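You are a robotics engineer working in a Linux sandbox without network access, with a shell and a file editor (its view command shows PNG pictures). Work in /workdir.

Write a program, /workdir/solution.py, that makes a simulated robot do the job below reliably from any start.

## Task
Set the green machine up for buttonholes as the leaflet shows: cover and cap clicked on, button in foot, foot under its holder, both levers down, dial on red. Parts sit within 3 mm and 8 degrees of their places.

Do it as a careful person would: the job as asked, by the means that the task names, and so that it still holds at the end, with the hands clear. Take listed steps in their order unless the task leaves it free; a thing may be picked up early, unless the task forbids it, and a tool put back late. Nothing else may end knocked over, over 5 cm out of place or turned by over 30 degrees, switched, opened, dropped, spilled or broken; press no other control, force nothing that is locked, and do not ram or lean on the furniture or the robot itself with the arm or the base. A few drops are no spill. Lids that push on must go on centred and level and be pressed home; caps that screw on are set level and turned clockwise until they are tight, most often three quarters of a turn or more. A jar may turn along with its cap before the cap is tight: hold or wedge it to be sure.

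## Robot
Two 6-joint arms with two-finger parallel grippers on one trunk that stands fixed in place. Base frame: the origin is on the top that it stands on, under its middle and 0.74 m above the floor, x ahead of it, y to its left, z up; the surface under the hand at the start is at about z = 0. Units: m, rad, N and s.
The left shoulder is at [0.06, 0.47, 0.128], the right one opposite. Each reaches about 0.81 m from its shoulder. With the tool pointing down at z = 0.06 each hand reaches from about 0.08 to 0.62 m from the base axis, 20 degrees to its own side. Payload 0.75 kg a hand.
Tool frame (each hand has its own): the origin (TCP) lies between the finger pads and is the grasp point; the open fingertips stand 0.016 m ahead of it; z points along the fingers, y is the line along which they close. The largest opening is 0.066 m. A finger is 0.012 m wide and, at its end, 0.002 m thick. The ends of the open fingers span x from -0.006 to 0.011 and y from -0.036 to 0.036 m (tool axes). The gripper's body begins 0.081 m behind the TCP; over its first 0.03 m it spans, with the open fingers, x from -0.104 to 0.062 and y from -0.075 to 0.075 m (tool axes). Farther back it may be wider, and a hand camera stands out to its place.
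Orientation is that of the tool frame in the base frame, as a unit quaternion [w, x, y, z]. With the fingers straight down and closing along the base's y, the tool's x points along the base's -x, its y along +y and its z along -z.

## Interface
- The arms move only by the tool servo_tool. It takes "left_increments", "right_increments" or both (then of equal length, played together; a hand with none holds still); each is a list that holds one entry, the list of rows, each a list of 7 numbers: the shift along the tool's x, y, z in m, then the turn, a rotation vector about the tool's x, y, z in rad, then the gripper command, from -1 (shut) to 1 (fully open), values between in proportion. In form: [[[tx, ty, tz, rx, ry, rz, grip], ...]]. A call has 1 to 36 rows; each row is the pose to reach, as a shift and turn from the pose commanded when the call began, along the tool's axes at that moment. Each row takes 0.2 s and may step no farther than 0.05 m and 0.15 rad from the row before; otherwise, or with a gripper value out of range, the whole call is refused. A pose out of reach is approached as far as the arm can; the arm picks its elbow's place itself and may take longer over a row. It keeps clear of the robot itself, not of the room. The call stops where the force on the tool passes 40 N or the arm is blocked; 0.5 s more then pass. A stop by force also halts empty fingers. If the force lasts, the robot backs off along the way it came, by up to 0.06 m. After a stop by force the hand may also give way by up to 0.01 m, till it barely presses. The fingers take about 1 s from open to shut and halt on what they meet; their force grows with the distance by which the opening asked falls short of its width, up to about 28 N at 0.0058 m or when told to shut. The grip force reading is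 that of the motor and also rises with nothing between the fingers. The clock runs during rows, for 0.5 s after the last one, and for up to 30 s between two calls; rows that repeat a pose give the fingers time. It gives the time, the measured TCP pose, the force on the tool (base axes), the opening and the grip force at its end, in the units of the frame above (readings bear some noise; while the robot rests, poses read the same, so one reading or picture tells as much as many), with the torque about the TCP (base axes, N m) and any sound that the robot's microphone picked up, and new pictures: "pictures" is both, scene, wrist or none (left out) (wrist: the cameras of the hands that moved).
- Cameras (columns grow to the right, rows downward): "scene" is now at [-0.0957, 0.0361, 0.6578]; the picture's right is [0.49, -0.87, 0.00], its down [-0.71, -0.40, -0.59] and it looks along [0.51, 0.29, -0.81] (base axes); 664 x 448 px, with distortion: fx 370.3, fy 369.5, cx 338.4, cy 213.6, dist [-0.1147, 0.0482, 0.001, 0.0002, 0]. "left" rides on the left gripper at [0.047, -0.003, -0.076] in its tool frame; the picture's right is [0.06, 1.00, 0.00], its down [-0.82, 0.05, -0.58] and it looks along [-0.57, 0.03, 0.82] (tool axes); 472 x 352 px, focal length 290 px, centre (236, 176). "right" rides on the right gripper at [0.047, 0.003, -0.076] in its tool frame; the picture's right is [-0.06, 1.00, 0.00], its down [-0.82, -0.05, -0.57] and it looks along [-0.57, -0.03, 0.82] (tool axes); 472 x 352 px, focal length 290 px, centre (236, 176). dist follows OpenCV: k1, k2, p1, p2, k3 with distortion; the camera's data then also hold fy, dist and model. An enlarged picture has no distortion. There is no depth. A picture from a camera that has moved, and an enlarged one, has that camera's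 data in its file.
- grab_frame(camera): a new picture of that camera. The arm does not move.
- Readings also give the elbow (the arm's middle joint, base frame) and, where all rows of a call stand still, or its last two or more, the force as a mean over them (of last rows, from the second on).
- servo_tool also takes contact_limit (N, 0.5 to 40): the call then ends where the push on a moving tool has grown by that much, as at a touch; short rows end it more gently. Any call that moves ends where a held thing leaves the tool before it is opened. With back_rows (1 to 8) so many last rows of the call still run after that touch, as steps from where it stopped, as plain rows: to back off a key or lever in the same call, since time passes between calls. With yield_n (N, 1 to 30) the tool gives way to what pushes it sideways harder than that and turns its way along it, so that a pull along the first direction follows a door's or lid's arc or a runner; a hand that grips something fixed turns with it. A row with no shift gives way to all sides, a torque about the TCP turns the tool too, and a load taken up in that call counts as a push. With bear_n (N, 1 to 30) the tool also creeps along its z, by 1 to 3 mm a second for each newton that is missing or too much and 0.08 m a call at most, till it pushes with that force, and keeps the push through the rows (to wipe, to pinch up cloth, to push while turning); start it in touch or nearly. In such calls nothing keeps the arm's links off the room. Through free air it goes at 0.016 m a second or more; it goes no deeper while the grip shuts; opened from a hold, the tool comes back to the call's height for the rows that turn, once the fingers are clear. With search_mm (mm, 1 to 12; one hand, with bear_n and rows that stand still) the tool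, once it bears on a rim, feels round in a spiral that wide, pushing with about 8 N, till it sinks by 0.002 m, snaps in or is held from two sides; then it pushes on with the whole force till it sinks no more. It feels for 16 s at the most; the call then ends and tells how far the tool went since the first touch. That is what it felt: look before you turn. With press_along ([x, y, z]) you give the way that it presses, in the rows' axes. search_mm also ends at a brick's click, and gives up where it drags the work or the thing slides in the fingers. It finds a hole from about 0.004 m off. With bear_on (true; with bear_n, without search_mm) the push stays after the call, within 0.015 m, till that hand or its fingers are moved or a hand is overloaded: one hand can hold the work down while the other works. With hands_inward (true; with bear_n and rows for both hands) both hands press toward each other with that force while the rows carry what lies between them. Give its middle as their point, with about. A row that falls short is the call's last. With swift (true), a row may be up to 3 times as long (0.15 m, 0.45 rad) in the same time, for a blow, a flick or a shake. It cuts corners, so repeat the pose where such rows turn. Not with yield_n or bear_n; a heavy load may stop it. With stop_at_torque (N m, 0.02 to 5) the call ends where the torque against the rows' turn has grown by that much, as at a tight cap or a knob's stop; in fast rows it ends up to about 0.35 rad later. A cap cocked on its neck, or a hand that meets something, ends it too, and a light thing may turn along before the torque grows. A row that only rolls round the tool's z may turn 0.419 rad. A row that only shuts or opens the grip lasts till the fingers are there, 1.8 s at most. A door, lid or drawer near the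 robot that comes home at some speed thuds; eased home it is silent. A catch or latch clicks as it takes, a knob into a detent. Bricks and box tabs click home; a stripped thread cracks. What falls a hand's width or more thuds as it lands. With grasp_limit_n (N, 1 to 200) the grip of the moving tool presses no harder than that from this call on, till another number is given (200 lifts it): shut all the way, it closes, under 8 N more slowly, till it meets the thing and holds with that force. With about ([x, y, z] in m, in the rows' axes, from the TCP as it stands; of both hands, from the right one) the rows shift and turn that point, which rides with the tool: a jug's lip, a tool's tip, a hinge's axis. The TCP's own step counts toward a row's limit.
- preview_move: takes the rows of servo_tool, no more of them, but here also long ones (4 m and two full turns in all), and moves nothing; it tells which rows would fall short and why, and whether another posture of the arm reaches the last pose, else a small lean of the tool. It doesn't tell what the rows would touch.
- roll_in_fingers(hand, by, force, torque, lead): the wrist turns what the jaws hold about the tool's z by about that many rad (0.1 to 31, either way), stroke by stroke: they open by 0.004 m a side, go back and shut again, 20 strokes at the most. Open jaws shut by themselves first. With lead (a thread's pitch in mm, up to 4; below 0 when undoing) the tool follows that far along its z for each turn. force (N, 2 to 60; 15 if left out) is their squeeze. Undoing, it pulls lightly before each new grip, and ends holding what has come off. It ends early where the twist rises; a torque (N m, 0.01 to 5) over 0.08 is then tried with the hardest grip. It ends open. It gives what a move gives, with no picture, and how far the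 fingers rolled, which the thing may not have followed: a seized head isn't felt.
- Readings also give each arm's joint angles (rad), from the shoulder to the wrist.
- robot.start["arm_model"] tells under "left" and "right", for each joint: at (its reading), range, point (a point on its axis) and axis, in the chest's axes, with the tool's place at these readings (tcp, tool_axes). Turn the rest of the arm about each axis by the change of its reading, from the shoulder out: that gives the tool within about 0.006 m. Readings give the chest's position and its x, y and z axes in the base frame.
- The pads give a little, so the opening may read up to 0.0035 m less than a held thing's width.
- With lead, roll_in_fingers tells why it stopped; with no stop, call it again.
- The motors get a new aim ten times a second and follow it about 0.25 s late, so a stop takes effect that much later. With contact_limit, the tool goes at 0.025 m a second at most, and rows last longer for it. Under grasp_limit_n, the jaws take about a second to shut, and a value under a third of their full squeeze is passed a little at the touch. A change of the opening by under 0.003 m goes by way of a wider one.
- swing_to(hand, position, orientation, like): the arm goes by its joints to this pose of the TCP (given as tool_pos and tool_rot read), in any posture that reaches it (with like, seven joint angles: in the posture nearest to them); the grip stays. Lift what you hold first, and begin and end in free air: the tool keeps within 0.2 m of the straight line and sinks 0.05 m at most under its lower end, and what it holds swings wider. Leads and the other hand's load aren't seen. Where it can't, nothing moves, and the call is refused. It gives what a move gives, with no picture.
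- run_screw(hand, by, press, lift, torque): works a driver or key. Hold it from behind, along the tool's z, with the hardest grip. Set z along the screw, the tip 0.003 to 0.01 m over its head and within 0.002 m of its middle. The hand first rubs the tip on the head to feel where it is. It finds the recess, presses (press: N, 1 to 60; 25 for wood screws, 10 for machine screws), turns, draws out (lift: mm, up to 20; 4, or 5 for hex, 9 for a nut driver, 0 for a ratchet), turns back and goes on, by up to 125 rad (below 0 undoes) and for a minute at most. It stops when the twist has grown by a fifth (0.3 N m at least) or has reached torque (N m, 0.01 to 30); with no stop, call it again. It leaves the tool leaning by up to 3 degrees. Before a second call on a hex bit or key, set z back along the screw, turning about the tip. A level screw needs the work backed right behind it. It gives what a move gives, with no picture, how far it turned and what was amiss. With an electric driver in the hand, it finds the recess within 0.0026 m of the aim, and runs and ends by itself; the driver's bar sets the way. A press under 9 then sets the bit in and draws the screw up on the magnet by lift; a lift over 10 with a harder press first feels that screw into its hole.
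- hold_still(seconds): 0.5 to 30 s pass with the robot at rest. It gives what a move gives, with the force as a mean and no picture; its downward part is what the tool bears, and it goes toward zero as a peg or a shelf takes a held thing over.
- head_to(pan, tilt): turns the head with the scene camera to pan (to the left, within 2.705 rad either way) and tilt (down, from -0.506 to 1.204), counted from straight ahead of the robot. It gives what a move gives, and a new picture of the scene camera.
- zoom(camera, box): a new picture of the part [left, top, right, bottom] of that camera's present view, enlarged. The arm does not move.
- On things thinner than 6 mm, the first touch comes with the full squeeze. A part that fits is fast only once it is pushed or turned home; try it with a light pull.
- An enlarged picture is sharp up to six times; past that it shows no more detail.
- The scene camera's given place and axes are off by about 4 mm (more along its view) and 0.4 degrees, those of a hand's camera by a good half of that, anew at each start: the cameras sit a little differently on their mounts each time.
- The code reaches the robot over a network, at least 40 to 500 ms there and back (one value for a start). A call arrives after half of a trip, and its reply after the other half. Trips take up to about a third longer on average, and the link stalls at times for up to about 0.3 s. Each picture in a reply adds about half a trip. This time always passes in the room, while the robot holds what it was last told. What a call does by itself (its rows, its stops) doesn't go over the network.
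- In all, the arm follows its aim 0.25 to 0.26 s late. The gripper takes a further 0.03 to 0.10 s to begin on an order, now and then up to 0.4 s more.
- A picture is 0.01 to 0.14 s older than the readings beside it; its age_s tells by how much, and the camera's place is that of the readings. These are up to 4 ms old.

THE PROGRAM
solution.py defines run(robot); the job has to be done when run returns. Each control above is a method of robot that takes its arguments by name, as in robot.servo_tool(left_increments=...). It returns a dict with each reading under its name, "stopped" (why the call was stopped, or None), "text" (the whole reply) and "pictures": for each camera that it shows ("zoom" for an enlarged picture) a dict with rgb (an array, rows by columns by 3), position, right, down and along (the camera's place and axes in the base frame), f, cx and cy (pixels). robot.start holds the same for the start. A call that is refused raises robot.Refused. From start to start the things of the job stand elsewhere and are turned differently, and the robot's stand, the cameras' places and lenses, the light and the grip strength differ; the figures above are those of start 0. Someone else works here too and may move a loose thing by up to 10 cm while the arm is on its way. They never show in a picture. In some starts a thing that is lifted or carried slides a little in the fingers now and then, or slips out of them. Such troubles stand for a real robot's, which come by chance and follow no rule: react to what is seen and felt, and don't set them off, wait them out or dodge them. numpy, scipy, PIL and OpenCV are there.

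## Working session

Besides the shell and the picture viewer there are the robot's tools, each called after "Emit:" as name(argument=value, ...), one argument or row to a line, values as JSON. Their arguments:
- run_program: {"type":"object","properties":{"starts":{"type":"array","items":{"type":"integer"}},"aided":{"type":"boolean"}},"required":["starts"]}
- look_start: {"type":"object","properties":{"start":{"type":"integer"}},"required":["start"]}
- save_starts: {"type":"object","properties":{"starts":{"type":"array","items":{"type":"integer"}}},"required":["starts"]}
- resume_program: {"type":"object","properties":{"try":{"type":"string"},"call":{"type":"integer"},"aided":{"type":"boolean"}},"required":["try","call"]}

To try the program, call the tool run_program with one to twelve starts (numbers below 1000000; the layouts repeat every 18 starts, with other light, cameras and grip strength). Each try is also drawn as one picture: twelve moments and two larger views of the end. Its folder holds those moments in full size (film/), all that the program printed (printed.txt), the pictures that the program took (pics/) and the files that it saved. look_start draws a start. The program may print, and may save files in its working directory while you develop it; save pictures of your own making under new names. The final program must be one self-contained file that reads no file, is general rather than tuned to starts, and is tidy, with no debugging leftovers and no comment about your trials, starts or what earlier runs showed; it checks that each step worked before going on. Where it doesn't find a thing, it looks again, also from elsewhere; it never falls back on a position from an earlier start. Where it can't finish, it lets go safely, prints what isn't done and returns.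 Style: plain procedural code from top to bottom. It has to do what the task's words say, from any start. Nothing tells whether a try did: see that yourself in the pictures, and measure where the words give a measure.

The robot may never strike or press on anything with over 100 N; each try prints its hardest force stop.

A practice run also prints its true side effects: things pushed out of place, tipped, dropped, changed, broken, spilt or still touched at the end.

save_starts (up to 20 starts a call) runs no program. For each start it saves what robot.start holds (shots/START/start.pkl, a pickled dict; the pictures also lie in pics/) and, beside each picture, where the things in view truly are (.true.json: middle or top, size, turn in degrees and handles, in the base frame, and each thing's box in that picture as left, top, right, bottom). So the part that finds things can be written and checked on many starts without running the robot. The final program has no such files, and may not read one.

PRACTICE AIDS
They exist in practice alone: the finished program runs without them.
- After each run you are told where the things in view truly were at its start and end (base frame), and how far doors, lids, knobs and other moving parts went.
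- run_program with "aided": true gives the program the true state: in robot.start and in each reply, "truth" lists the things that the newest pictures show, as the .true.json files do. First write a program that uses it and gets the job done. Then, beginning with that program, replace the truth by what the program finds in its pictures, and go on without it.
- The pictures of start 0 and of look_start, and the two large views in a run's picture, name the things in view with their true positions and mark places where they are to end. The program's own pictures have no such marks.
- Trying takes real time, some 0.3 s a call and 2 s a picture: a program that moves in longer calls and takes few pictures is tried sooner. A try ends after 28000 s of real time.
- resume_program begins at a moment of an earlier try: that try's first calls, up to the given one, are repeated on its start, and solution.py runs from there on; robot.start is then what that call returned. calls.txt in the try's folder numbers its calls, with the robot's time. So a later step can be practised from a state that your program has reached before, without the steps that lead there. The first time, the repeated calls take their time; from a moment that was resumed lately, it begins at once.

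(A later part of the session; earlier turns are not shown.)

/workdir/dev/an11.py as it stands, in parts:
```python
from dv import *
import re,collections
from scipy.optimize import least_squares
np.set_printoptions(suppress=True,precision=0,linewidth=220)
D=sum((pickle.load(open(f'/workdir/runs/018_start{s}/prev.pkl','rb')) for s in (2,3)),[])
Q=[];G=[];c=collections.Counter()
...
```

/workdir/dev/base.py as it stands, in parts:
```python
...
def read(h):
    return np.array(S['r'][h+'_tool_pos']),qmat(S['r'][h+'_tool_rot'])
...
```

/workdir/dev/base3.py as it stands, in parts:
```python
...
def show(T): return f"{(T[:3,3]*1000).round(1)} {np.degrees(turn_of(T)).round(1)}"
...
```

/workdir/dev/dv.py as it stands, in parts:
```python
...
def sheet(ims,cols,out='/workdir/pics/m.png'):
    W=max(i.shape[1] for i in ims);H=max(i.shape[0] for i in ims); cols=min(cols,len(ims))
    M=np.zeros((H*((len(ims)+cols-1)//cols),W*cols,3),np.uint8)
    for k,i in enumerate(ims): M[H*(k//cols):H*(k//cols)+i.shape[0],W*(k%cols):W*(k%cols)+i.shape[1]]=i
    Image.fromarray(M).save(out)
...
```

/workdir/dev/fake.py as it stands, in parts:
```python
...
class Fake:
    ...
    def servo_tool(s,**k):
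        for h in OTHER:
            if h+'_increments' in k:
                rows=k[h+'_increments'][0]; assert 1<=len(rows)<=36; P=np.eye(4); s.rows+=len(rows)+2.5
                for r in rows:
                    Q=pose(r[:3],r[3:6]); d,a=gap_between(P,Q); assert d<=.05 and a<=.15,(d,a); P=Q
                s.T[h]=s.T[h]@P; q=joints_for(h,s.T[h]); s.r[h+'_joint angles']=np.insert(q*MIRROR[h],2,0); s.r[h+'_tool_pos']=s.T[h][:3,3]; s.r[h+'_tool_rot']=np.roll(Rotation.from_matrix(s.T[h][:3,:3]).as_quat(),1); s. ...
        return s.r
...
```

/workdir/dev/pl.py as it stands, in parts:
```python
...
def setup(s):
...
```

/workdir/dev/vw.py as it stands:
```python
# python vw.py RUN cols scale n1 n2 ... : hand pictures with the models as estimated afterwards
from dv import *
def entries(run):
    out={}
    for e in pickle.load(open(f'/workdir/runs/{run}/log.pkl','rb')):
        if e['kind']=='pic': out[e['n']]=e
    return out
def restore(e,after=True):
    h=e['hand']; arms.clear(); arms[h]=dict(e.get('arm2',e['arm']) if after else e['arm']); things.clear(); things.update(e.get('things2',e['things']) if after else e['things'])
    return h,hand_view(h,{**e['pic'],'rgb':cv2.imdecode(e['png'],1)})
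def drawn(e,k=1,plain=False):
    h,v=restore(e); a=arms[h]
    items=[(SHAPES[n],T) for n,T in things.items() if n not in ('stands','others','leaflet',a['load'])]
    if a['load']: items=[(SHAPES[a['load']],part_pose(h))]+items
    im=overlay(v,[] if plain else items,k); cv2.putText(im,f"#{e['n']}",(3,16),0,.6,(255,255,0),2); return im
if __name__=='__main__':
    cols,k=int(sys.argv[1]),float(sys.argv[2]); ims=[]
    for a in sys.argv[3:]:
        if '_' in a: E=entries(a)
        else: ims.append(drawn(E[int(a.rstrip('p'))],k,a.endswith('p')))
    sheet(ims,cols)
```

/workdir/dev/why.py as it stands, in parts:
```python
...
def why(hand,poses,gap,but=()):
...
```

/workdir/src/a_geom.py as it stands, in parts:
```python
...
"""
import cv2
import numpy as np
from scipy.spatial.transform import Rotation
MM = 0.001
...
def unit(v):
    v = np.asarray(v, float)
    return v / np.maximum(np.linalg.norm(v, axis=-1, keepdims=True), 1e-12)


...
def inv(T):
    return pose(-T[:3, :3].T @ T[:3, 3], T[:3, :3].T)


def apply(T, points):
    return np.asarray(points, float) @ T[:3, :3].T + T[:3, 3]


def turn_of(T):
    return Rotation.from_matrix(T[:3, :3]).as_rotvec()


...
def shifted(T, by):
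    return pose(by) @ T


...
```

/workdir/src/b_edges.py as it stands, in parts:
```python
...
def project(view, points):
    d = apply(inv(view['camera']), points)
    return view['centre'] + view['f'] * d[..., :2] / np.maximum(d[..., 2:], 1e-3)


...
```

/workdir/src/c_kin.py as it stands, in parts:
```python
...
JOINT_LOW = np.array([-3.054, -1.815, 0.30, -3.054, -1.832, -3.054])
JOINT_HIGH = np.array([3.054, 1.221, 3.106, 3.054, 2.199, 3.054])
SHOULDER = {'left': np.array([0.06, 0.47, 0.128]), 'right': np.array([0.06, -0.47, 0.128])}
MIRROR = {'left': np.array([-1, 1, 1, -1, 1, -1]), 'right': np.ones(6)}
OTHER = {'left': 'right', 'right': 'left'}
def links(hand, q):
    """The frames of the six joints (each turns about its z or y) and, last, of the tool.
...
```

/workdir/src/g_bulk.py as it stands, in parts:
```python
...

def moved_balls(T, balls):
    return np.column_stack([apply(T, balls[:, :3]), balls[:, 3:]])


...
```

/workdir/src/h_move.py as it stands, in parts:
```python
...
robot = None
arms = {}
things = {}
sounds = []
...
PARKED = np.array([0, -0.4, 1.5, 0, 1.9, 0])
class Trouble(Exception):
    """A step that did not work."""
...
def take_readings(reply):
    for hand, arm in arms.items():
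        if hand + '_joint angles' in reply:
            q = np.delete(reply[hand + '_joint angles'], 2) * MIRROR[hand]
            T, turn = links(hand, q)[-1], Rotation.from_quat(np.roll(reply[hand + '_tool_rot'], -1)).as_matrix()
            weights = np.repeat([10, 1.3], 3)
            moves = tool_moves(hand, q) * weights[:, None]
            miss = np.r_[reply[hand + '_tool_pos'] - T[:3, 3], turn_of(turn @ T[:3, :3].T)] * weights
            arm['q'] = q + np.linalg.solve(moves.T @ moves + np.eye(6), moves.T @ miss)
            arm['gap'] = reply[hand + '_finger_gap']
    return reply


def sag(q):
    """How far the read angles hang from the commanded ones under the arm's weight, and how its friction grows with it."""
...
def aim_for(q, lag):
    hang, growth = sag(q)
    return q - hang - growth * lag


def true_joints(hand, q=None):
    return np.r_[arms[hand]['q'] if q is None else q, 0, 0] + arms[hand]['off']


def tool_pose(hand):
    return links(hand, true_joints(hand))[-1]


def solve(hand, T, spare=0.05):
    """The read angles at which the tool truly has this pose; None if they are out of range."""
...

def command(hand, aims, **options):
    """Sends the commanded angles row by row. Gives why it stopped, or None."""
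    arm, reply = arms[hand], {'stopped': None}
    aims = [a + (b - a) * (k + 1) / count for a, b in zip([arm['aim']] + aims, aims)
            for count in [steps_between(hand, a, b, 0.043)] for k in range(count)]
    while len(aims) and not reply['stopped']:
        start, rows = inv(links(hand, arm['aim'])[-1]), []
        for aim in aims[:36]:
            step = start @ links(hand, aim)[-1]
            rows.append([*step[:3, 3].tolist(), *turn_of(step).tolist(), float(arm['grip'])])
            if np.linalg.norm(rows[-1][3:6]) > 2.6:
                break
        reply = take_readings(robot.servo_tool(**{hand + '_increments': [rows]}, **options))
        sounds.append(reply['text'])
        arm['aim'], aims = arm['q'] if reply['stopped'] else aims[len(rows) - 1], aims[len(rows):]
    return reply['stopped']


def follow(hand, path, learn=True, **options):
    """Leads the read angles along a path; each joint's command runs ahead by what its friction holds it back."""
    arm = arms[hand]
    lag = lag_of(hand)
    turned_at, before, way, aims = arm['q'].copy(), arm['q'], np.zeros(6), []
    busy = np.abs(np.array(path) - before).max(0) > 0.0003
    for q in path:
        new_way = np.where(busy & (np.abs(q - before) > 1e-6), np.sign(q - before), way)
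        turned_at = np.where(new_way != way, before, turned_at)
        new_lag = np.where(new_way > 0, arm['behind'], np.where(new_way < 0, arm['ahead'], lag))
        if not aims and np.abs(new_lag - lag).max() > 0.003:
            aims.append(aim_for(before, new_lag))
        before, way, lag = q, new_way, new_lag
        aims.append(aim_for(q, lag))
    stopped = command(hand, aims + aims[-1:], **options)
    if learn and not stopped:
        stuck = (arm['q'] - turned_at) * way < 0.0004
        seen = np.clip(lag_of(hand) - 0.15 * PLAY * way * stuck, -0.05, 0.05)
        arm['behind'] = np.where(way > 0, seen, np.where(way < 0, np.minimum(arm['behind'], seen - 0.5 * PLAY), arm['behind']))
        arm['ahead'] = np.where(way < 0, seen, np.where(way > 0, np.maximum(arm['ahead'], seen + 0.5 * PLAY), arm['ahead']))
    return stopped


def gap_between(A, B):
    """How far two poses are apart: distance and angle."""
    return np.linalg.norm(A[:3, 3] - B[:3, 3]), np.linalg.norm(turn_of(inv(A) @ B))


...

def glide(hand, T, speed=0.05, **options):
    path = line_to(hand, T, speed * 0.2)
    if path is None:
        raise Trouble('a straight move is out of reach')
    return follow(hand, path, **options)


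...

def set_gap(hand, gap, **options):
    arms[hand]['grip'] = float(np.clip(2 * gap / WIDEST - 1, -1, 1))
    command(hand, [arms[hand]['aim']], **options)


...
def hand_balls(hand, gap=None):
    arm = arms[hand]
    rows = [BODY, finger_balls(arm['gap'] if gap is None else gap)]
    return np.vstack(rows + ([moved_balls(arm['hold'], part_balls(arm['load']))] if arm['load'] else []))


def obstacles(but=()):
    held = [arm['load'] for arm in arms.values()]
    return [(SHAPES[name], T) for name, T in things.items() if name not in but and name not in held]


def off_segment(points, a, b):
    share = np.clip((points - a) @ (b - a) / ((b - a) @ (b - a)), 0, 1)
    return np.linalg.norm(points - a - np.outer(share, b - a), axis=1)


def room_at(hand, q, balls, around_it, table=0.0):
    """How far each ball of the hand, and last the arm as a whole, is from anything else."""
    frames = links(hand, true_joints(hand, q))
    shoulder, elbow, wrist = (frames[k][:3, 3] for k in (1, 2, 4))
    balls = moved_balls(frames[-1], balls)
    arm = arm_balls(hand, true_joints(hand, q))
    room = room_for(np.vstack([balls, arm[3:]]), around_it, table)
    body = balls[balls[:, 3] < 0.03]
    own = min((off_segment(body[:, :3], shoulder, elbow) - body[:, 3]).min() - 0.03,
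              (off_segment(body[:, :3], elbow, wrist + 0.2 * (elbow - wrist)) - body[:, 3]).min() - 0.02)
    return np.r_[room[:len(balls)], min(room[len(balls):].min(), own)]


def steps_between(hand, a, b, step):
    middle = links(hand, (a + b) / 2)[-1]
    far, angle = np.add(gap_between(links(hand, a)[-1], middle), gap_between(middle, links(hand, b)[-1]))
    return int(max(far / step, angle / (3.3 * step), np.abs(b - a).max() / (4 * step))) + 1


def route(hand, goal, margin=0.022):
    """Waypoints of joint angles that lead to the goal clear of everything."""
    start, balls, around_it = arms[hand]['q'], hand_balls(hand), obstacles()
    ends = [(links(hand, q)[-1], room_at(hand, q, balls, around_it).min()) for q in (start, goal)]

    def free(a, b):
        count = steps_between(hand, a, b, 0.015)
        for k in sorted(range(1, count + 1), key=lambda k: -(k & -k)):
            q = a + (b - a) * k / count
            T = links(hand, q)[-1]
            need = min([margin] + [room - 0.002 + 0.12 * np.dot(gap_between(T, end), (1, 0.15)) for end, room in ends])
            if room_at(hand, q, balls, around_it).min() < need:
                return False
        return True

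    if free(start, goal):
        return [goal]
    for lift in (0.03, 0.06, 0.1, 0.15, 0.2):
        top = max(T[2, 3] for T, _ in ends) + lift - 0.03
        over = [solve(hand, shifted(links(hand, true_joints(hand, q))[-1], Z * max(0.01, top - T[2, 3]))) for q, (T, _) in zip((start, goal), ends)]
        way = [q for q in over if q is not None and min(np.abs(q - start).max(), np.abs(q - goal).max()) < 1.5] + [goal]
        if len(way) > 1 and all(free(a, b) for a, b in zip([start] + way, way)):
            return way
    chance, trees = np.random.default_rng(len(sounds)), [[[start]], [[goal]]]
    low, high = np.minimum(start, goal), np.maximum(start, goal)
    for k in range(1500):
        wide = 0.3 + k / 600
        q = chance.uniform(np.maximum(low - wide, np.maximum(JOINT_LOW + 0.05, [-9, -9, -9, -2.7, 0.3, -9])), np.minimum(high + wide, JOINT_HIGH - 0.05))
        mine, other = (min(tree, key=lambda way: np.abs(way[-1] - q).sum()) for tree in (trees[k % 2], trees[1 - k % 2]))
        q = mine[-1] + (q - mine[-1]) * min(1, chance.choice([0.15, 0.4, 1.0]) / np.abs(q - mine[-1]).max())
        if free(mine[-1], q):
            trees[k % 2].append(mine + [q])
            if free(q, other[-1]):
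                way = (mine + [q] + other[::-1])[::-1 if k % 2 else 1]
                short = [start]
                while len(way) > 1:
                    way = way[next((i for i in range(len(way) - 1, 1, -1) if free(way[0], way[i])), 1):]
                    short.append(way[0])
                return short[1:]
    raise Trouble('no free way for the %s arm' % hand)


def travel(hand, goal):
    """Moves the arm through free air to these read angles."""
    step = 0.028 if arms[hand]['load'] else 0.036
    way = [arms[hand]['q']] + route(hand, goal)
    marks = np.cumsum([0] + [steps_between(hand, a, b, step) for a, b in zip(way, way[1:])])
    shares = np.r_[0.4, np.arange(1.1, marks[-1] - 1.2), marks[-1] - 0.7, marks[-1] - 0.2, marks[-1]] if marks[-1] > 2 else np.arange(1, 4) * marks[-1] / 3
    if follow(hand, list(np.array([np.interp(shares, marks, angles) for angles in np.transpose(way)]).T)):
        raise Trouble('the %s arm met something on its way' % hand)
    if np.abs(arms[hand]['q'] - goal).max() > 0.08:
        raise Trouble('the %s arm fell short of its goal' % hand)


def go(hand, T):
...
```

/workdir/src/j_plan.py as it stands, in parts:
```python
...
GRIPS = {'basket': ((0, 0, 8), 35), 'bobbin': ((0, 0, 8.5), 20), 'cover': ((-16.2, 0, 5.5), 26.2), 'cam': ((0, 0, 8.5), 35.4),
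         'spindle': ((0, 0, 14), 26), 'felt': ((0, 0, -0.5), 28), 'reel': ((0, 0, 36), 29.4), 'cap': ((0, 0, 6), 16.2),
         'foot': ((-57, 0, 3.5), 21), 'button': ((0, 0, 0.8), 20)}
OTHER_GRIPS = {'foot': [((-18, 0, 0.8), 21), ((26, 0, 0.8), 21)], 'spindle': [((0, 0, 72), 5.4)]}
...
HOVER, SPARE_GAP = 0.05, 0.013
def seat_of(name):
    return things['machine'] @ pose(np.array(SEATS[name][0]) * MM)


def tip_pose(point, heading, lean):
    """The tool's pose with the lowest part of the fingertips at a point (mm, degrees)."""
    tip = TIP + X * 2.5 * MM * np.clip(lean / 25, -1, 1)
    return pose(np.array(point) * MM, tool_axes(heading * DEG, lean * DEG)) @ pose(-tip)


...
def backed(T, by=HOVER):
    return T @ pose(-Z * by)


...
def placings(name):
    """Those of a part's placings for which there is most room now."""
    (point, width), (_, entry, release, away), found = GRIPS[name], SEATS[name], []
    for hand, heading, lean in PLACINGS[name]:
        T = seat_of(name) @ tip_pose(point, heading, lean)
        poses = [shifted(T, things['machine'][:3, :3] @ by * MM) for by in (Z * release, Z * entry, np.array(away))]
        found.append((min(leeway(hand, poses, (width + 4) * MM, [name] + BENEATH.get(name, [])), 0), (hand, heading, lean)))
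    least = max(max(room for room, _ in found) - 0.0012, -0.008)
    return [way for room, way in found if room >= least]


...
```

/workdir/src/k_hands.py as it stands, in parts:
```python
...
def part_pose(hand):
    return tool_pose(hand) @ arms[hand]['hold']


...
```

```bash
cd /workdir; grep -h -E "control|==|TROUBLE|!" runs/016_start2/printed.txt runs/016_start16/printed.txt runs/015_start*/printed.txt | cut -c1-150 | sed 's/\(share -\?[0-9]\.[0-9][0-9][0-9]\)[0-9]*/\1/' | head -90
```

```text
== cover
    ! heard: snap
== foot
TROUBLE no room to take the foot
== lifter
  #18 control lifter met 0.30 share -0.009 truth 0.0
  #19 control lifter met 0.29 share -0.005 truth 0.0
    ! heard: click
  #20 control lifter met 0.33 share 0.962 truth 55.0
  #21 control lifter met 0.64 share 1.007 truth 55.0
== button
== trip
  #29 control trip met 0.59 share -0.010 truth 0.0
  #30 control trip met 0.49 share -0.004 truth 0.0
  #31 control trip met 0.62 share 0.853 truth 0.036
  #32 control trip met 0.74 share 0.955 truth 0.036
  #33 control trip met 0.64 share 0.953 truth 0.036
  #34 control trip met 0.65 share 0.945 truth 0.036
  #35 control trip met 0.58 share 0.946 truth 0.036
  #36 control trip met 0.77 share 0.992 truth 0.036
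== dial
  #37 control dial met 0.64 share -0.003 truth -60.0
  #38 control dial met 0.56 share 0.005 truth -60.0
    ! heard: click, click, click
  #39 control dial met 0.60 share 0.993 truth 60.0
  #40 control dial met 0.73 share 1.006 truth 60.0
== cover
    ! heard: snap
    ! heard: pop
== foot
TROUBLE no room to take the foot
== lifter
  #13 control lifter met 0.29 share 0.001 truth 0.0
  #14 control lifter met 0.49 share -0.012 truth 0.0
    ! heard: click
  #15 control lifter met 0.45 share 0.999 truth 55.0
  #16 control lifter met 0.85 share 1.003 truth 55.0
== button
== trip
  #24 control trip met 0.58 share 0.145 truth 0.0
  #25 control trip met 0.73 share 0.249 truth 0.0017
  #26 control trip met 0.62 share 0.950 truth 0.036
  #27 control trip met 0.62 share 0.957 truth 0.036
  #28 control trip met 0.59 share 0.956 truth 0.036
  #29 control trip met 0.67 share 0.949 truth 0.036
  #30 control trip met 0.64 share 0.951 truth 0.036
  #31 control trip met 0.57 share 0.956 truth 0.036
  #32 control trip met 0.55 share 0.957 truth 0.036
  #33 control trip met 0.65 share 0.951 truth 0.036
  #34 control trip met 0.57 share 0.953 truth 0.036
  #35 control trip met 0.57 share 0.958 truth 0.036
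  #36 control trip met 0.59 share 0.956 truth 0.036
  #37 control trip met 0.62 share 0.952 truth 0.036
  #38 control trip met 0.53 share 0.199 truth 0.036
  #39 control trip met 0.61 share 0.957 truth 0.036
TROUBLE the trip did not reach its end
== dial
  #40 control dial met 0.58 share 0.000 truth -60.0
  #41 control dial met 0.53 share 0.003 truth -60.0
    ! heard: click, click, click
  #42 control dial met 0.55 share 0.996 truth 60.0
  #43 control dial met 0.68 share 1.005 truth 60.0
== basket
== bobbin
== cover
    ! heard: snap
== basket
== bobbin
== cover
    ! heard: snap
== foot
== cam
== spindle
```

```bash
cd /workdir; sed -n 1,32p runs/016_start16/printed.txt | cut -c1-170; grep -A14 "== button" runs/016_start16/printed.txt | cut -c1-170; cd dev; python vw.py 3 1 016_start16 24 25 26 016_start2 29 32 36
```

```text
found [] [361.8  32.    0. ] [ 0.  0. -0.]
  #0 sight machine 0.85 tool [ 8.7  1.5 -3.4] 0.8 
  #1 sight machine 0.88 tool [-0.6 -1.2  1.7] 0.2 
  #2 sight machine 0.84 tool [ 0.1  1.2 -1.2] 0.2 
  #3 sight machine 0.90 tool [3.4 4.1 2.3] 1.2 
  #4 sight machine 0.75 tool [0.4 0.2 1. ] 0.7 
== cover
  #5 sight cover 0.88 tool [ 1.7  1.6 -0.5] 0.2 at [162.9 188.2   0. ] 6 truth [156. 190.] z0 yaw7 tilt0
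  #6 sight cover 0.85 tool [ 0.2  0.2 -0.1] 0.2 at [162.8 188.3   0. ] 6 truth [156. 190.] z0 yaw7 tilt0
  #7 feel 0.90 gap 26.9 d [-0.4  0.2  0.5] [-0.5 -0.8  0.6] at [163.8 189.   29.5] yaw5 tilt0.6 truth [157. 190.] z30 yaw6 tilt0
  #8 feel 0.85 gap 26.9 d [0.1 0.  0. ] [0. 0. 0.] at [335.3  31.6  93.7] yaw-0 tilt0.5 truth [327.  31.] z95 yaw0 tilt1
  #8 sight machine 0.82 tool [ 0.4 -0.6  0.9] 0.2 
  #9 feel 0.86 gap 26.9 d [-0.4  0.  -0.2] [-0.   1.6  0. ] at [361.2  30.4  76.9] yaw-0 tilt1.6 truth [353.  30.] z78 yaw0 tilt1
  #9 sight machine 0.80 tool [ 0.  -0.1  0.2] 0.1 
  over [-0.2 -0.6  6.3] [-0.1  0.1  0.2] lag [ -1.3 -13.6   4.5   5.3   2.6  -5.6]
  down [ 0.  -0.8  0.2] [0.7 0.4 0.2] lag [ -1.  -13.5  -3.4   2.9   7.7  -0.3]
  #10 feel 0.91 gap 26.9 d [ 0.1 -0.3 -0.3] [0.2 0.  0. ] at [361.7  31.5  70.3] yaw0 tilt0.9 truth [354.  31.] z71 yaw0 tilt1
  #10 sight machine 0.80 tool [-0.1  0.3  0.2] 0.1 
  seen [-0.2 -0.2  0.7] [0.8 0.4 0.4] lag [ -1.  -13.5  -3.4   2.9   7.7  -0.3]
  press 0.006 [ 0.  -0.2  0.2] [-0.6 -0.4  0.1] lag [-3.2  2.1 -9.   2.8  8.9  1.4]
  press 0.012 [ 0.1 -0.5 -0.8] [-0.6 -1.1 -0. ] lag [ -7.1 -31.6  -8.9  12.9  14.7  -1. ]
  press 0.018 [ 0.1 -0.7 -1. ] [-0.6 -1.4 -0.1] lag [ -9.1 -39.5 -12.7  22.2  24.3   4.1]
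    ! heard: snap
  press 0.026 [-0.  -0.6 -1.1] [-0.7 -2.1 -0.2] lag [-13.2 -51.6 -13.2  30.8  35.3   3.5]
  #11 feel 0.91 gap 26.9 d [ 0.2 -0.5 -0.9] [ 0.3 -0.5  0. ] at [361.4  31.9  69.6] yaw-0 tilt1.7 truth [354.  31.] z69 yaw0 tilt1
  #11 sight machine 0.78 tool [0.1 0.1 0.4] 0.1 
    ! heard: pop
  #12 sight machine 0.75 tool [-0.5 -0.4 -0.4] 0.2 
  end truth [354.  32.] z71 yaw0 tilt0 seat [361.8  32.   69.8]
== foot
TROUBLE no room to take the foot
== lifter
== button
  #17 sight button 0.81 tool [ 0.3 -1.5  0.6] 0.3 at [439.9 255.9  14. ] -87 truth [432. 254.] z14 yaw0 tilt0
  #18 sight button 0.77 tool [ 0.1 -0.   0.2] 0.0 at [439.7 255.9  14. ] 2 truth [432. 254.] z14 yaw0 tilt0
  #19 feel 0.72 gap 18.5 d [-0.1  0.1  2.9] [-0.6  5.4  1. ] at [441.1 256.6  43. ] yaw1 tilt5.2 truth [433. 255.] z46 yaw-7 tilt2
  #20 feel 0.72 gap 18.5 d [-0.1  0.   0.1] [-0.2  0.   0.3] at [484.2  47.6 101.7] yaw-160 tilt0.5 truth [476.  45.] z105 yaw193 tilt7
  #20 sight machine 0.53 tool [-1.  -1.8  2.2] 0.4 
  #21 feel 0.72 gap 18.5 d [-0.  0.  0.] [-0.2  0.   0.4] at [484.6  30.4  83.1] yaw-160 tilt0.4 truth [477.  30.] z84 yaw193 tilt7
  #21 sight machine 0.80 tool [0.1 0.  0.2] 0.0 
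  over [-0.1  0.5  8.4] [-0.2  0.   0.1] lag [  4.2  14.5 -19.9   7.3   2.9  -1.4]
  down [-2.5  1.4  2.7] [-1.1 -0.6 -0.1] lag [  3.3  -4.6 -24.3   6.5  15.   -4. ]
  #22 feel 0.71 gap 18.5 d [-0.  0.  0.] [-0.2  0.   0.4] at [480.8  33.3  77.9] yaw-160 tilt1.3 truth [474.  33.] z79 yaw193 tilt7
  #22 sight machine 0.80 tool [ 0.2 -0.2  0.3] 0.1 
  seen [-2.3  1.2  3. ] [-1.1 -0.7 -0.5] lag [  3.3  -4.6 -24.3   6.5  15.   -4. ]
  #23 sight machine 0.73 tool [-0.2  0.1 -0.1] 0.1 
  end truth [475.  39.] z0 yaw190 tilt0 seat [483.3  31.9  75.3]
```

View /workdir/pics/m.png

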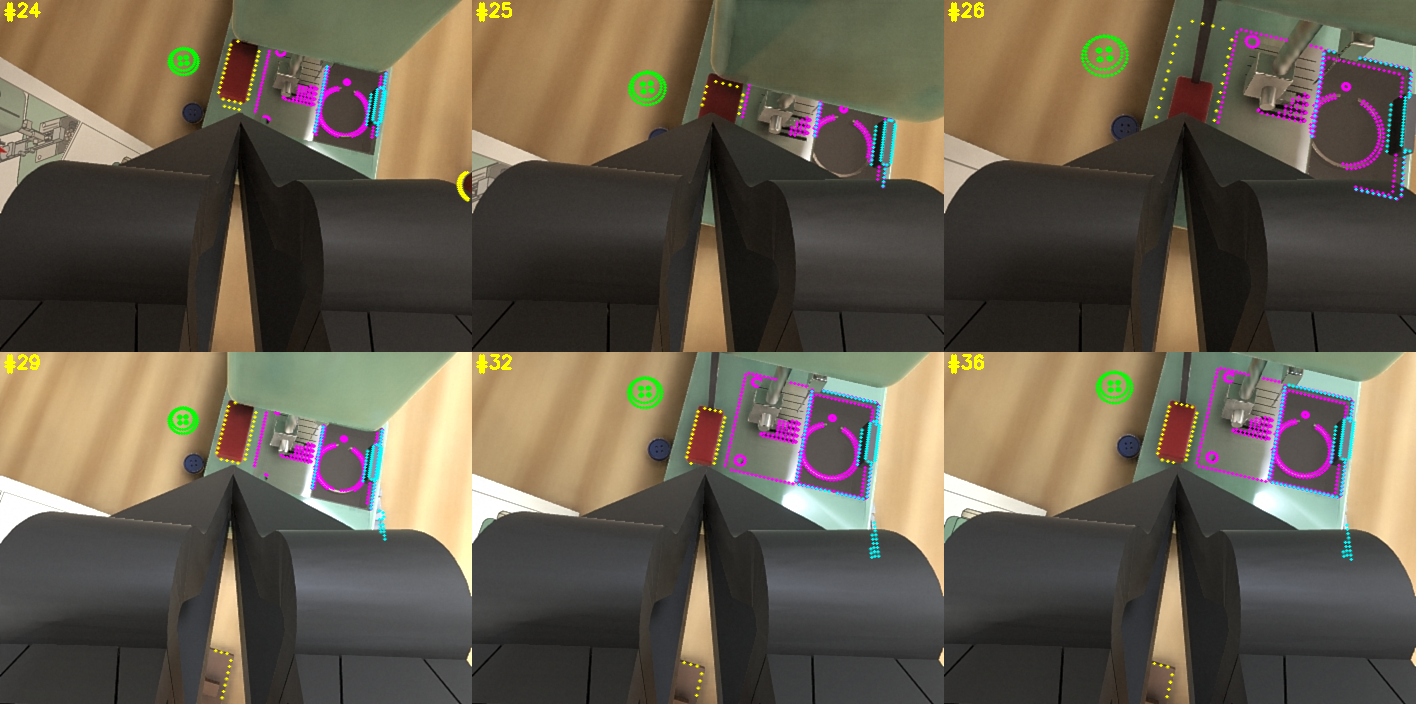

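```bash
cd /workdir; grep -A10 "== button" runs/016_start2/printed.txt | cut -c1-170; cd dev; cat > vz.py <<'E'
# python vz.py cols scale half RUN n.. : crops round the held part / named part
from vw import *
cols,k,half=int(sys.argv[1]),float(sys.argv[2]),int(sys.argv[3]); ims=[]
for a in sys.argv[4:]:
    if '_' in a: E=entries(a); continue
    a,*name=a.split(':'); e=E[int(a.rstrip('p'))]; im=drawn(e,k,a.endswith('p')); h,v=restore(e)
    c=project(v,(things[name[0]] if name else part_pose(h))[:3,3])*k; r=int(half*k)
    im=np.pad(im,((r,r),(r,r),(0,0)))[int(c[1]):int(c[1])+2*r,int(c[0]):int(c[0])+2*r].copy(); cv2.putText(im,a,(3,16),0,.6,(255,255,0),2); ims.append(im)
sheet(ims,cols)
E
python vz.py 4 3 55 016_start16 18p:button 18:button 19p 19 016_start2 24p 24 26p 26
```

```text
== button
  #22 sight button 0.87 tool [-0.   0.1  0.4] 0.0 at [374.5 222.   14. ] 89 truth [374. 222.] z14 yaw-3 tilt0
  #23 sight button 0.85 tool [0.  0.  0.4] 0.0 at [374.6 221.6  14. ] 87 truth [374. 222.] z14 yaw-3 tilt0
  #24 feel 0.61 gap 18.4 d [-0.2  0.2  0.2] [ 0. -0. -0.] at [374.9 221.8  43.9] yaw88 tilt0.4 truth [374. 221.] z44 yaw-2 tilt0
  #25 feel 0.70 gap 18.4 d [ 0.2 -0.1 -0.1] [-0.   0.1  0. ] at [428.9  46.2 107.7] yaw-163 tilt1.1 truth [430.  47.] z108 yaw107 tilt1
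  #25 sight machine 0.62 tool [0.7 1.  0.1] 0.1 
  #26 feel 0.76 gap 18.4 d [ 0.1 -0.1 -0.2] [-0.   0.1  0. ] at [425.7  31.6  81.8] yaw-163 tilt0.2 truth [426.  32.] z82 yaw107 tilt1
  #26 sight machine 0.74 tool [-0.2  0.  -0.5] 0.1 
  over [ 0.1 -0.2  6. ] [-0.1 -0.2 -0.2] lag [  3.8  -9.9 -22.1   0.5  12.5  -8.3]
  down [-0.2  0.   2.8] [-0.2 -0.1 -0.3] lag [  3.  -13.5 -12.1   1.8   3.6  -2.2]
  #27 feel 0.77 gap 18.4 d [ 0.1 -0.  -0.2] [-0.   0.1  0. ] at [425.1  31.8  78.3] yaw-163 tilt0.2 truth [426.  32.] z79 yaw107 tilt1
```

View /workdir/pics/m.png

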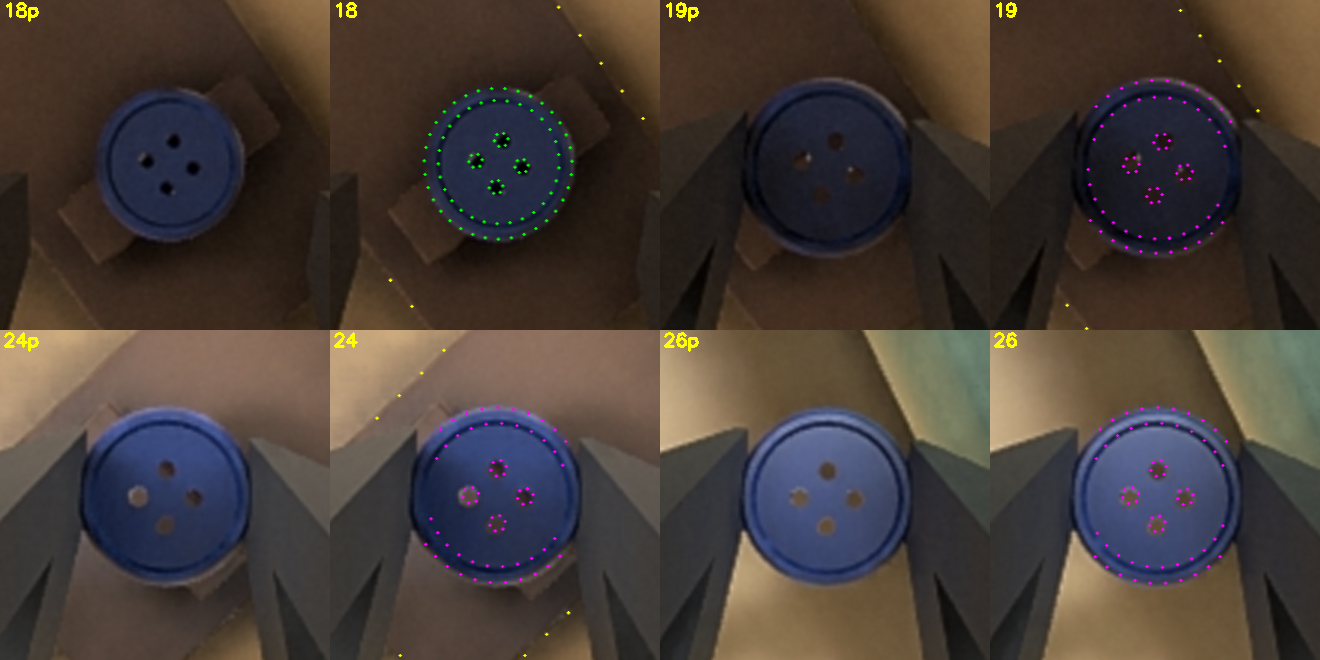

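```bash
cd /workdir
python - <<'E'
import re
p='/workdir/src/h_move.py'; s=open(p).read()

s=s.replace('''            arm['gap'] = reply[hand + '_finger_gap']
    return reply
''','''            arm['gap'] = reply[hand + '_finger_gap']
    for heard in re.findall('heard: (.*)', reply.get('text') or ''):
        sounds.extend(re.findall('[a-z]+', heard))
    return reply
''')

old=s[s.index('def command('):s.index('def follow(')]
new='''def command(hand, aims):
    """Sends the commanded angles row by row. Tells whether the arm was stopped."""
    arm = arms[hand]
    aims = [a + (b - a) * (k + 1) / count for a, b in zip([arm['aim']] + aims, aims)
            for count in [steps_between(hand, a, b, 0.043)] for k in range(count)]
    while aims:
        start, rows = inv(links(hand, arm['aim'])[-1]), []
        for aim in aims[:36]:
            step = start @ links(hand, aim)[-1]
            rows.append([*step[:3, 3].tolist(), *turn_of(step).tolist(), float(arm['grip'])])
            if np.linalg.norm(rows[-1][3:6]) > 2.6:
                break
        reply = take_readings(robot.servo_tool(**{hand + '_increments': [rows]}))
        arm['aim'], aims = aims[len(rows) - 1], aims[len(rows):]
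        stopped = reply['stopped'] or 'out of reach' in reply['text']
        if stopped:
            aim_anew(hand)
        if arm['load'] and arm['grip'] == -1 and arm['gap'] < max(arm['width'] - 0.006, 0.002):
            name, arm['load'] = arm['load'], None
            del things[name]
            raise Trouble('the %s slipped out of the fingers' % name)
        if stopped:
            return True
    return False


def aim_anew(hand):
    """After a stop the commanded pose is not known; this commands the arm to where it is."""
    arm = arms[hand]
    arm['aim'] = aim_for(arm['q'], 0)
    T = links(hand, arm['aim'])[-1]
    try:
        take_readings(robot.swing_to(hand=hand, position=T[:3, 3].tolist(), like=np.insert(arm['aim'] * MIRROR[hand], 2, 0).tolist(),
                                     orientation=np.roll(Rotation.from_matrix(T[:3, :3]).as_quat(), 1).tolist()))
    except robot.Refused:
        arm['aim'] = arm['q']


'''
s=s.replace(old,new)
s=s.replace("def follow(hand, path, learn=True, **options):","def follow(hand, path, learn=True):").replace("aims + aims[-1:], **options)","aims + aims[-1:])")
s=s.replace("def glide(hand, T, speed=0.05, **options):","def glide(hand, T, speed=0.05, learn=True):").replace("return follow(hand, path, **options)","return follow(hand, path, learn)")
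s=s.replace("def set_gap(hand, gap, **options):","def set_gap(hand, gap):").replace("command(hand, [arms[hand]['aim']], **options)","command(hand, [arms[hand]['aim']])")

s=s.replace('''              (off_segment(body[:, :3], elbow, wrist + 0.2 * (elbow - wrist)) - body[:, 3]).min() - 0.02)
''','''              (off_segment(body[:, :3], elbow, wrist + 0.2 * (elbow - wrist)) - body[:, 3]).min() - 0.02,
              (np.linalg.norm(apply(links(hand, q)[-1], GUARD[:, :3]) - SHOULDER[hand] + 0.09 * Z, axis=1) - GUARD[:, 3]).min())
''')

old=s[s.index('def route('):s.index('def travel(')]
new='''def route(hand, goal, margin=0.022):
    """Waypoints of joint angles that lead to the goal clear of everything."""
    start, balls, around_it = arms[hand]['q'], hand_balls(hand), obstacles()
    ends = [(links(hand, q)[-1], room_at(hand, q, balls, around_it).min()) for q in (start, goal)]

    def free(a, b):
        count = steps_between(hand, a, b, 0.015)
        for k in sorted(range(1, count + 1), key=lambda k: -(k & -k)):
            q = a + (b - a) * k / count
            T = links(hand, q)[-1]
            need = min([margin] + [room - 0.002 + 0.12 * np.dot(gap_between(T, end), (1, 0.15)) for end, room in ends])
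            if room_at(hand, q, balls, around_it).min() < need:
                return False
        return True

    def retreats(end):
        T, ways = links(hand, true_joints(hand, end))[-1], [[end]]
        for direction in (Z, -T[:3, 2], unit(Z - T[:3, 2])):
            way = [end]
            for far in (0.03, 0.06, 0.1, 0.15, 0.21):
                q = solve(hand, shifted(T, far * direction))
                if q is None or np.abs(q - way[-1]).max() > 0.8 or not free(way[-1], q):
                    break
                way = way + [q]
                ways.append(way)
        return ways

    def shortened(way):
        short = []
        while len(way) > 1:
            way = way[next((i for i in range(len(way) - 1, 1, -1) if free(way[0], way[i])), 1):]
            short.append(way[0])
        return short

    if free(start, goal):
        return [goal]
    trees, chance = [retreats(start), retreats(goal)], np.random.default_rng(0)
    for out, back in sorted(((a, b) for a in trees[0] for b in trees[1]), key=lambda pair: len(pair[0] + pair[1]))[1:]:
        if free(out[-1], back[-1]):
            return shortened(out + back[::-1])
    low, high = np.minimum(start, goal), np.maximum(start, goal)
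    for k in range(1500):
        wide = 0.3 + k / 600
        q = chance.uniform(np.maximum(low - wide, np.maximum(JOINT_LOW + 0.05, [-9, -9, -9, -2.7, 0.3, -9])), np.minimum(high + wide, JOINT_HIGH - 0.05))
        mine, other = (min(tree, key=lambda way: np.abs(way[-1] - q).sum()) for tree in (trees[k % 2], trees[1 - k % 2]))
        q = mine[-1] + (q - mine[-1]) * min(1, chance.choice([0.15, 0.4, 1.0]) / np.abs(q - mine[-1]).max())
        if free(mine[-1], q):
            trees[k % 2].append(mine + [q])
            if free(q, other[-1]):
                return shortened((mine + [q] + other[::-1])[::-1 if k % 2 else 1])
    raise Trouble('no free way for the %s arm' % hand)


'''
s=s.replace(old,new)
s=s.replace('''    if follow(hand, list(np.array([np.interp(shares, marks, angles) for angles in np.transpose(way)]).T)):
        raise Trouble('the %s arm met something on its way' % hand)
    if np.abs(arms[hand]['q'] - goal).max() > 0.08:
        raise Trouble('the %s arm fell short of its goal' % hand)
''','''    if follow(hand, list(np.array([np.interp(shares, marks, angles) for angles in np.transpose(way)]).T)):
        raise Trouble('the %s arm was stopped on its way' % hand)
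    if np.abs(arms[hand]['q'] - goal).max() > 0.08:
        aim_anew(hand)
        raise Trouble('the %s arm fell short of its goal' % hand)
''')
old=s[s.index('def go('):]
new='''def park(hand):
    if np.abs(arms[hand]['q'] - PARKED).max() > 0.1:
        travel(hand, PARKED)


def go(hand, T):
    """Moves the tool through free air to a pose, once the other arm is out of the way."""
    other, goal = OTHER[hand], solve(hand, T, 0.02)
    if goal is None:
        raise Trouble('a pose is out of reach')
    if abs(tool_pose(other)[1, 3]) < 0.3 or abs(links(other, arms[other]['q'])[4][1, 3]) < 0.3:
        park(other)
    travel(hand, goal)
'''
s=s.replace(old,new)
open(p,'w').write(s)

p='/workdir/src/a_geom.py'; s=open(p).read()
s=s.replace('import cv2\n','import re\n\nimport cv2\n'); open(p,'w').write(s)

p='/workdir/src/g_bulk.py'; s=open(p).read()
s=s.replace('''

def moved_balls(''','''

# The robot itself keeps these balls of the hand off the middle of the arm's base.
GUARD = np.array([(0, 33, -35, 146), (0, -33, -35, 146), (0, 43, -99, 160), (0, -43, -99, 160), (-66, 0, -103, 134)]) * MM


def moved_balls(''',1); open(p,'w').write(s)

p='/workdir/src/j_plan.py'; s=open(p).read()
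s=s.replace("least = max(max(room for room, _ in found) - 0.0012, -0.008)","least = max(max(room for room, _ in found) - (0.0012 if name == 'button' else 0.004), -0.008)")
s=s.replace('"""Those of a part\'s placings for which there is most room now."""','"""Those of a part\'s placings for which there is room now."""')
open(p,'w').write(s)
E
cat dev/dv.py | head -30; cd dev; (timeout 560 python pl.py 0 1 2 3 4 5 6 7 8 > /tmp/p1.txt 2>&1 & timeout 560 python pl.py 9 10 11 12 13 14 15 16 17 > /tmp/p2.txt 2>&1; wait); cat /tmp/p1.txt /tmp/p2.txt
```

```text
import sys,glob,os,pickle,json; sys.path.insert(0,'/workdir/dev')
from io_ import load
from PIL import Image
import numpy as np
np.set_printoptions(suppress=True,precision=3,linewidth=160)
for f in sorted(glob.glob('/workdir/src/[a-y]_*.py')): exec(compile(open(f).read(),f,'exec'))
def overlay(view,items,k=2,crop=None):
    im=cv2.resize(view['rgb'],None,fx=k,fy=k,interpolation=cv2.INTER_CUBIC)
    for (shape,T),col in zip(items,[(255,0,255),(0,255,255),(255,255,0),(0,255,0)]*9):
        _,px,n,t=outline(view,shape,T)
        for p in px: cv2.circle(im,tuple(np.round(((p+.5)*k-.5)*16).astype(int).tolist()),16,col,-1,cv2.LINE_AA,4)
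    return im
def sheet(ims,cols,out='/workdir/pics/m.png'):
    W=max(i.shape[1] for i in ims);H=max(i.shape[0] for i in ims); cols=min(cols,len(ims))
    M=np.zeros((H*((len(ims)+cols-1)//cols),W*cols,3),np.uint8)
    for k,i in enumerate(ims): M[H*(k//cols):H*(k//cols)+i.shape[0],W*(k%cols):W*(k%cols)+i.shape[1]]=i
    Image.fromarray(M).save(out)
def lview(f):
    p=load(f); return make_view(p,camera_of(p))
def show(T): return f"{(T[:3,3]*1000).round(2)} {np.degrees(turn_of(T)).round(2)}"
def ortho(v,ax,val,r0,r1,k=8,T=np.eye(4),grid=10):
    """plane axis=val (mm); horizontal range r0 of the first other axis, vertical r1 (upwards)"""
    o=[i for i in range(3) if i!=ax]
    a=np.arange(r0[0],r0[1],np.sign(r0[1]-r0[0])/k); b=np.arange(r1[1],r1[0],-np.sign(r1[1]-r1[0])/k)
    P=np.zeros((len(b),len(a),3)); P[...,ax]=val; P[...,o[0]]=a[None]; P[...,o[1]]=b[:,None]
    px=project(v,apply(T,P/1000)).astype(np.float32)
    im=cv2.remap(v['rgb'],px[...,0],px[...,1],cv2.INTER_CUBIC)
    im=np.clip(im*(170/np.percentile(im,90)),0,255).astype(np.uint8); g=im.copy()
    for t in range(-1000,1000,grid):
        if min(r0)<t<max(r0): c=int(abs(t-r0[0])*k); cv2.line(g,(c,0),(c,9999),(0,0,255)); cv2.putText(im,str(t),(c+1,12),0,.4,(255,255,0));cv2.putText(g,str(t),(c+1,12),0,.4,(255,255,0))
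0 basket[2]l-35 bobbin[2]l-35 cover[3]l-12>(0.16,0.12,0) cam[20]l-35 spindle[12]l-12>(0.19,-0.03,30) felt[12]l-12>(0.19,-0.03,120) reel[12]l-12>(0.19,-0.03,0) cap[12]r-32 foot[2]l-12>(0.22,0.21,0) button[11]l-35 11s
1 basket[2]l0>(0.22,0.21,0) bobbin[2]l-35 cover[3]l-35 cam[20]l-35 spindle[12]l-12>(0.19,-0.03,120) felt[12]l-12>(0.19,-0.03,-150) reel[12]l-12>(0.19,-0.03,0) cap[12]r-25 foot[2]l-42 button[9]l-35 11s
2 basket[2]l-35 bobbin[2]l-35 cover[3]l-12>(0.22,0.21,0) cam[20]l-35 spindle[12]l-12>(0.19,-0.03,0) felt[12]l-12>(0.19,-0.03,120) reel[12]l-12>(0.19,-0.03,30) cap[12]l-12>(0.19,-0.03,0) foot[2]l0>(0.22,0.21,0) button[11]l-29 12s
3 basket[2]l-12>(0.31,0.30,-90) bobbin[2]l-35 cover[3]l-35 cam[20]l-35 spindle[12]r-32 felt[12]l-12>(0.19,-0.03,180) reel[12]l-12>(0.19,-0.03,0) cap[12]r-25 foot[2]l-12*>(0.22,0.21,0) button[3]l-35 9s
4 basket[2]l-35 bobbin[2]l-35 cover[3]l-35 cam[17]l-35 spindle[12]l-12>(0.19,-0.03,0) felt[12]l0>(0.19,-0.03,0) reel[6]l-12>(0.19,-0.03,0) cap[11]l-12>(0.19,-0.03,0) foot[2]l-12>(0.22,0.21,0) button[11]l-35 12s
5 basket[2]l-12>(0.22,0.21,0) bobbin[2]l-35 cover[3]l-12>(0.22,0.21,0) cam[17]l-35 spindle[12]l-12>(0.19,-0.03,0) felt[12]l-12>(0.19,-0.03,0) reel[6]l-12>(0.19,-0.03,0) cap[11]l-12>(0.19,-0.03,0) foot[2]l-12>(0.22,0.21,0) button[11]l-35 13s
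6 basket[2]l-35 bobbin[2]l-35 cover[3]l-35 cam[20]r-25 spindle[12]r-32 felt[12]l-12>(0.19,-0.03,180) reel[12]l-12>(0.19,-0.03,60) cap[12]l-12>(0.19,-0.03,90) foot[2]l-42 button[5]l-35 10s
7 basket[2]l-35 bobbin[2]l-35 cover[3]l-35 cam[20]l0>(0.25,0.24,-45) spindle[12]l-12>(0.19,-0.03,30) felt[12]l-12>(0.19,-0.03,120) reel[12]r-25 cap[12]l0>(0.19,-0.03,0) foot[2]l15*>(0.22,0.21,0) button[11]l-35 12s
8 basket[2]l-35 bobbin[2]l-35 cover[3]l-35 cam[20]l-12>(0.22,0.21,0) spindle[12]l-12>(0.19,-0.03,30) felt[12]l-12>(0.19,-0.03,120) reel[12]l-12>(0.19,-0.03,30) cap[12]l-12>(0.19,-0.03,0) foot[2]l-12>(0.22,0.21,0) button[11]l-35 16s
9 basket[2]l-35 bobbin[1]l-35 cover[3]X cam[20]l-35 spindle[12]r-25 felt[12]l-12>(0.19,-0.03,120) reel[12]r-25 cap[12]r-32 foot[2]l-25*>(0.22,0.21,0) button[2]l-35 5s
10 basket[2]l0>(0.22,0.21,0) bobbin[2]l-35 cover[3]l-30 cam[17]l-35 spindle[12]l-12>(0.19,-0.03,0) felt[12]l-12>(0.19,-0.03,0) reel[6]l-12>(0.19,-0.03,0) cap[11]l-12>(0.19,-0.03,0) foot[2]l-42 button[11]l-35 12s
11 basket[2]l-12>(0.16,0.21,0) bobbin[2]l-35 cover[3]l-35 cam[20]l-42 spindle[12]l-12>(0.19,-0.03,0) felt[12]l-12>(0.19,-0.03,180) reel[12]l-12>(0.19,-0.03,0) cap[12]l-12>(0.19,-0.03,30) foot[2]l-12>(0.22,0.21,0) button[9]l-35 13s
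12 basket[2]l0>(0.25,0.18,-90) bobbin[2]l-35 cover[3]l-35 cam[20]l-12>(0.22,0.21,0) spindle[12]r-32 felt[12]l-12>(0.19,-0.03,120) reel[12]l-12>(0.19,-0.03,30) cap[12]r-25 foot[2]l-12>(0.22,0.21,0) button[11]l-35 10s
13 basket[2]l-12>(0.25,0.21,0) bobbin[2]l-35 cover[3]l-12>(0.25,0.21,0) cam[20]l-35 spindle[12]l-12>(0.19,-0.03,0) felt[12]l-12>(0.19,-0.03,180) reel[12]l-12>(0.19,-0.03,0) cap[12]r-32 foot[2]l-38>(0.22,0.21,0) button[7]l-35 12s
14 basket[2]l-12>(0.22,0.21,0) bobbin[2]l-35 cover[3]l-12>(0.22,0.21,0) cam[20]l-12>(0.22,0.21,-45) spindle[12]l-12>(0.19,-0.03,0) felt[12]l-12>(0.19,-0.03,-150) reel[12]l-12>(0.19,-0.03,0) cap[12]l-38>(0.19,-0.03,-60) foot[2]l0>(0.22,0.21,0) button[9]l-35 15s
15 basket[2]l-35 bobbin[2]l-35 cover[3]l-12>(0.22,0.15,-90) cam[20]l-35 spindle[12]l30*>(0.19,-0.03,0) felt[12]l-12>(0.19,-0.03,120) reel[12]l-38>(0.19,-0.03,0) cap[12]r-25 foot[2]l-42 button[11]l-35 10s
16 basket[2]l-12>(0.25,0.21,0) bobbin[2]l-35 cover[3]l-35 cam[15]l-42 spindle[12]l-12>(0.19,-0.09,90) felt[12]l-12>(0.19,-0.09,0) reel[12]r-25 cap[12]r-25 foot[2]X button[1]l-29 8s
17 basket[2]l-40 bobbin[2]l-35 cover[3]l0>(0.22,0.21,45) cam[20]l-12>(0.22,0.21,0) spindle[12]r-25 felt[12]l-12>(0.19,-0.03,120) reel[12]l-12>(0.19,-0.03,60) cap[12]l-12>(0.19,-0.03,30) foot[2]l-38*>(0.22,0.21,-90) button[11]l-35 12s
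```

```bash
cd /workdir/dev; cat > why2.py <<'E'
from why import *
ORDER=['basket','bobbin','cover','cam','spindle','felt','reel','cap','foot','button']
def why3(hand,poses,gap,but):
    w=why(hand,poses,gap,but)
    if w[1]=='ik': return 'ik'
    if w[3]=='arm':
        q=solve(hand,poses[w[2]],.1); g=(np.linalg.norm(apply(links(hand, q)[-1], GUARD[:, :3]) - SHOULDER[hand] + 0.09 * Z, axis=1) - GUARD[:, 3]).min()-.01
        if abs(g-w[0])<1e-6: return f'{w[0]*1000:.0f}guard{w[2]}'
    return f'{w[0]*1000:.0f}{w[1][:4]}{w[2]}'
s,name=int(sys.argv[1]),sys.argv[2]; setup(s)
for n in ORDER[:ORDER.index(name)]: things[n]=seat_of(n)
print(show(things[name]),[(n,(T[:2,3]*1000).round().tolist()) for n,T in things.items() if gap_between(T,things[name])[0]<.15])
for point,width in [GRIPS[name]]+[g[:2] for g in OTHER_GRIPS.get(name,[])]:
  for heading in (0,180,90,270):
    row=[]
    for lean in (-50,-38,-25,-12,0,15,30,45):
        g=things[name]@tip_pose(point,heading,lean)
        row.append(why3('left',[g,backed(g,.02),backed(g),shifted(g,.03*Z)],width*MM+SPARE_GAP,[name]))
    print(point,heading,' '.join(row))
E
python why2.py 9 cover; python why2.py 16 foot
```

```text
[ 68. 303.   0.] [0. 0. 3.] [('cover', [68.0, 303.0])]
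(-16.2, 0, 5.5) 0 -21guard0 -23guard0 -23guard0 -22guard0 -20guard0 -18guard0 -16guard0 -13guard0
(-16.2, 0, 5.5) 180 -10guard0 -13guard0 -16guard0 -18guard0 -20guard0 -22guard0 -23guard0 -22guard0
(-16.2, 0, 5.5) 90 ik ik -69guard0 ik ik ik ik ik
(-16.2, 0, 5.5) 270 -10bask0 11bask0 12bask0 12bask0 12bask0 -5guard0 ik ik
[186.18 436.69   0.  ] [ 0.  0. 82.] [('foot', [186.0, 437.0])]
(-57, 0, 3.5) 0 -74guard0 -67guard0 -57guard0 -45guard0 -36guard0 -29guard0 -22guard0 -14guard0
(-57, 0, 3.5) 180 -12bask0 -14guard0 -20guard0 -26guard0 -32guard0 -44guard0 -58guard0 -69guard0
(-57, 0, 3.5) 90 ik ik -60guard0 -38guard0 -23guard0 -12guard0 -0guard0 ik
(-57, 0, 3.5) 270 -12bask0 9bask0 1guard0 -7guard0 -16guard0 -36guard0 -63guard0 ik
(-18, 0, 0.8) 0 -61guard0 -62guard0 -60guard0 -56guard0 -54guard0 -50guard0 -45guard0 -39guard0
(-18, 0, 0.8) 180 -35guard0 -39guard0 -44guard0 -48guard0 -52guard0 -55guard0 -60guard0 -62guard0
(-18, 0, 0.8) 90 ik ik ik -62guard0 -39stan0 ik ik ik
(-18, 0, 0.8) 270 -14bask0 6guard0 -4guard0 -13guard0 -22guard0 -41guard0 ik ik
(26, 0, 0.8) 0 -47guard0 -50guard0 -54guard0 -56guard0 -57guard0 -58guard0 -58guard0 -57guard0
(26, 0, 0.8) 180 -55guard0 -57guard0 -58guard0 -59guard0 -58guard0 -57guard0 -54guard0 -50guard0
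(26, 0, 0.8) 90 ik ik ik ik ik ik ik ik
(26, 0, 0.8) 270 -14bask0 6bask0 -2guard0 -11guard0 -20guard0 -37guard0 ik ik
```

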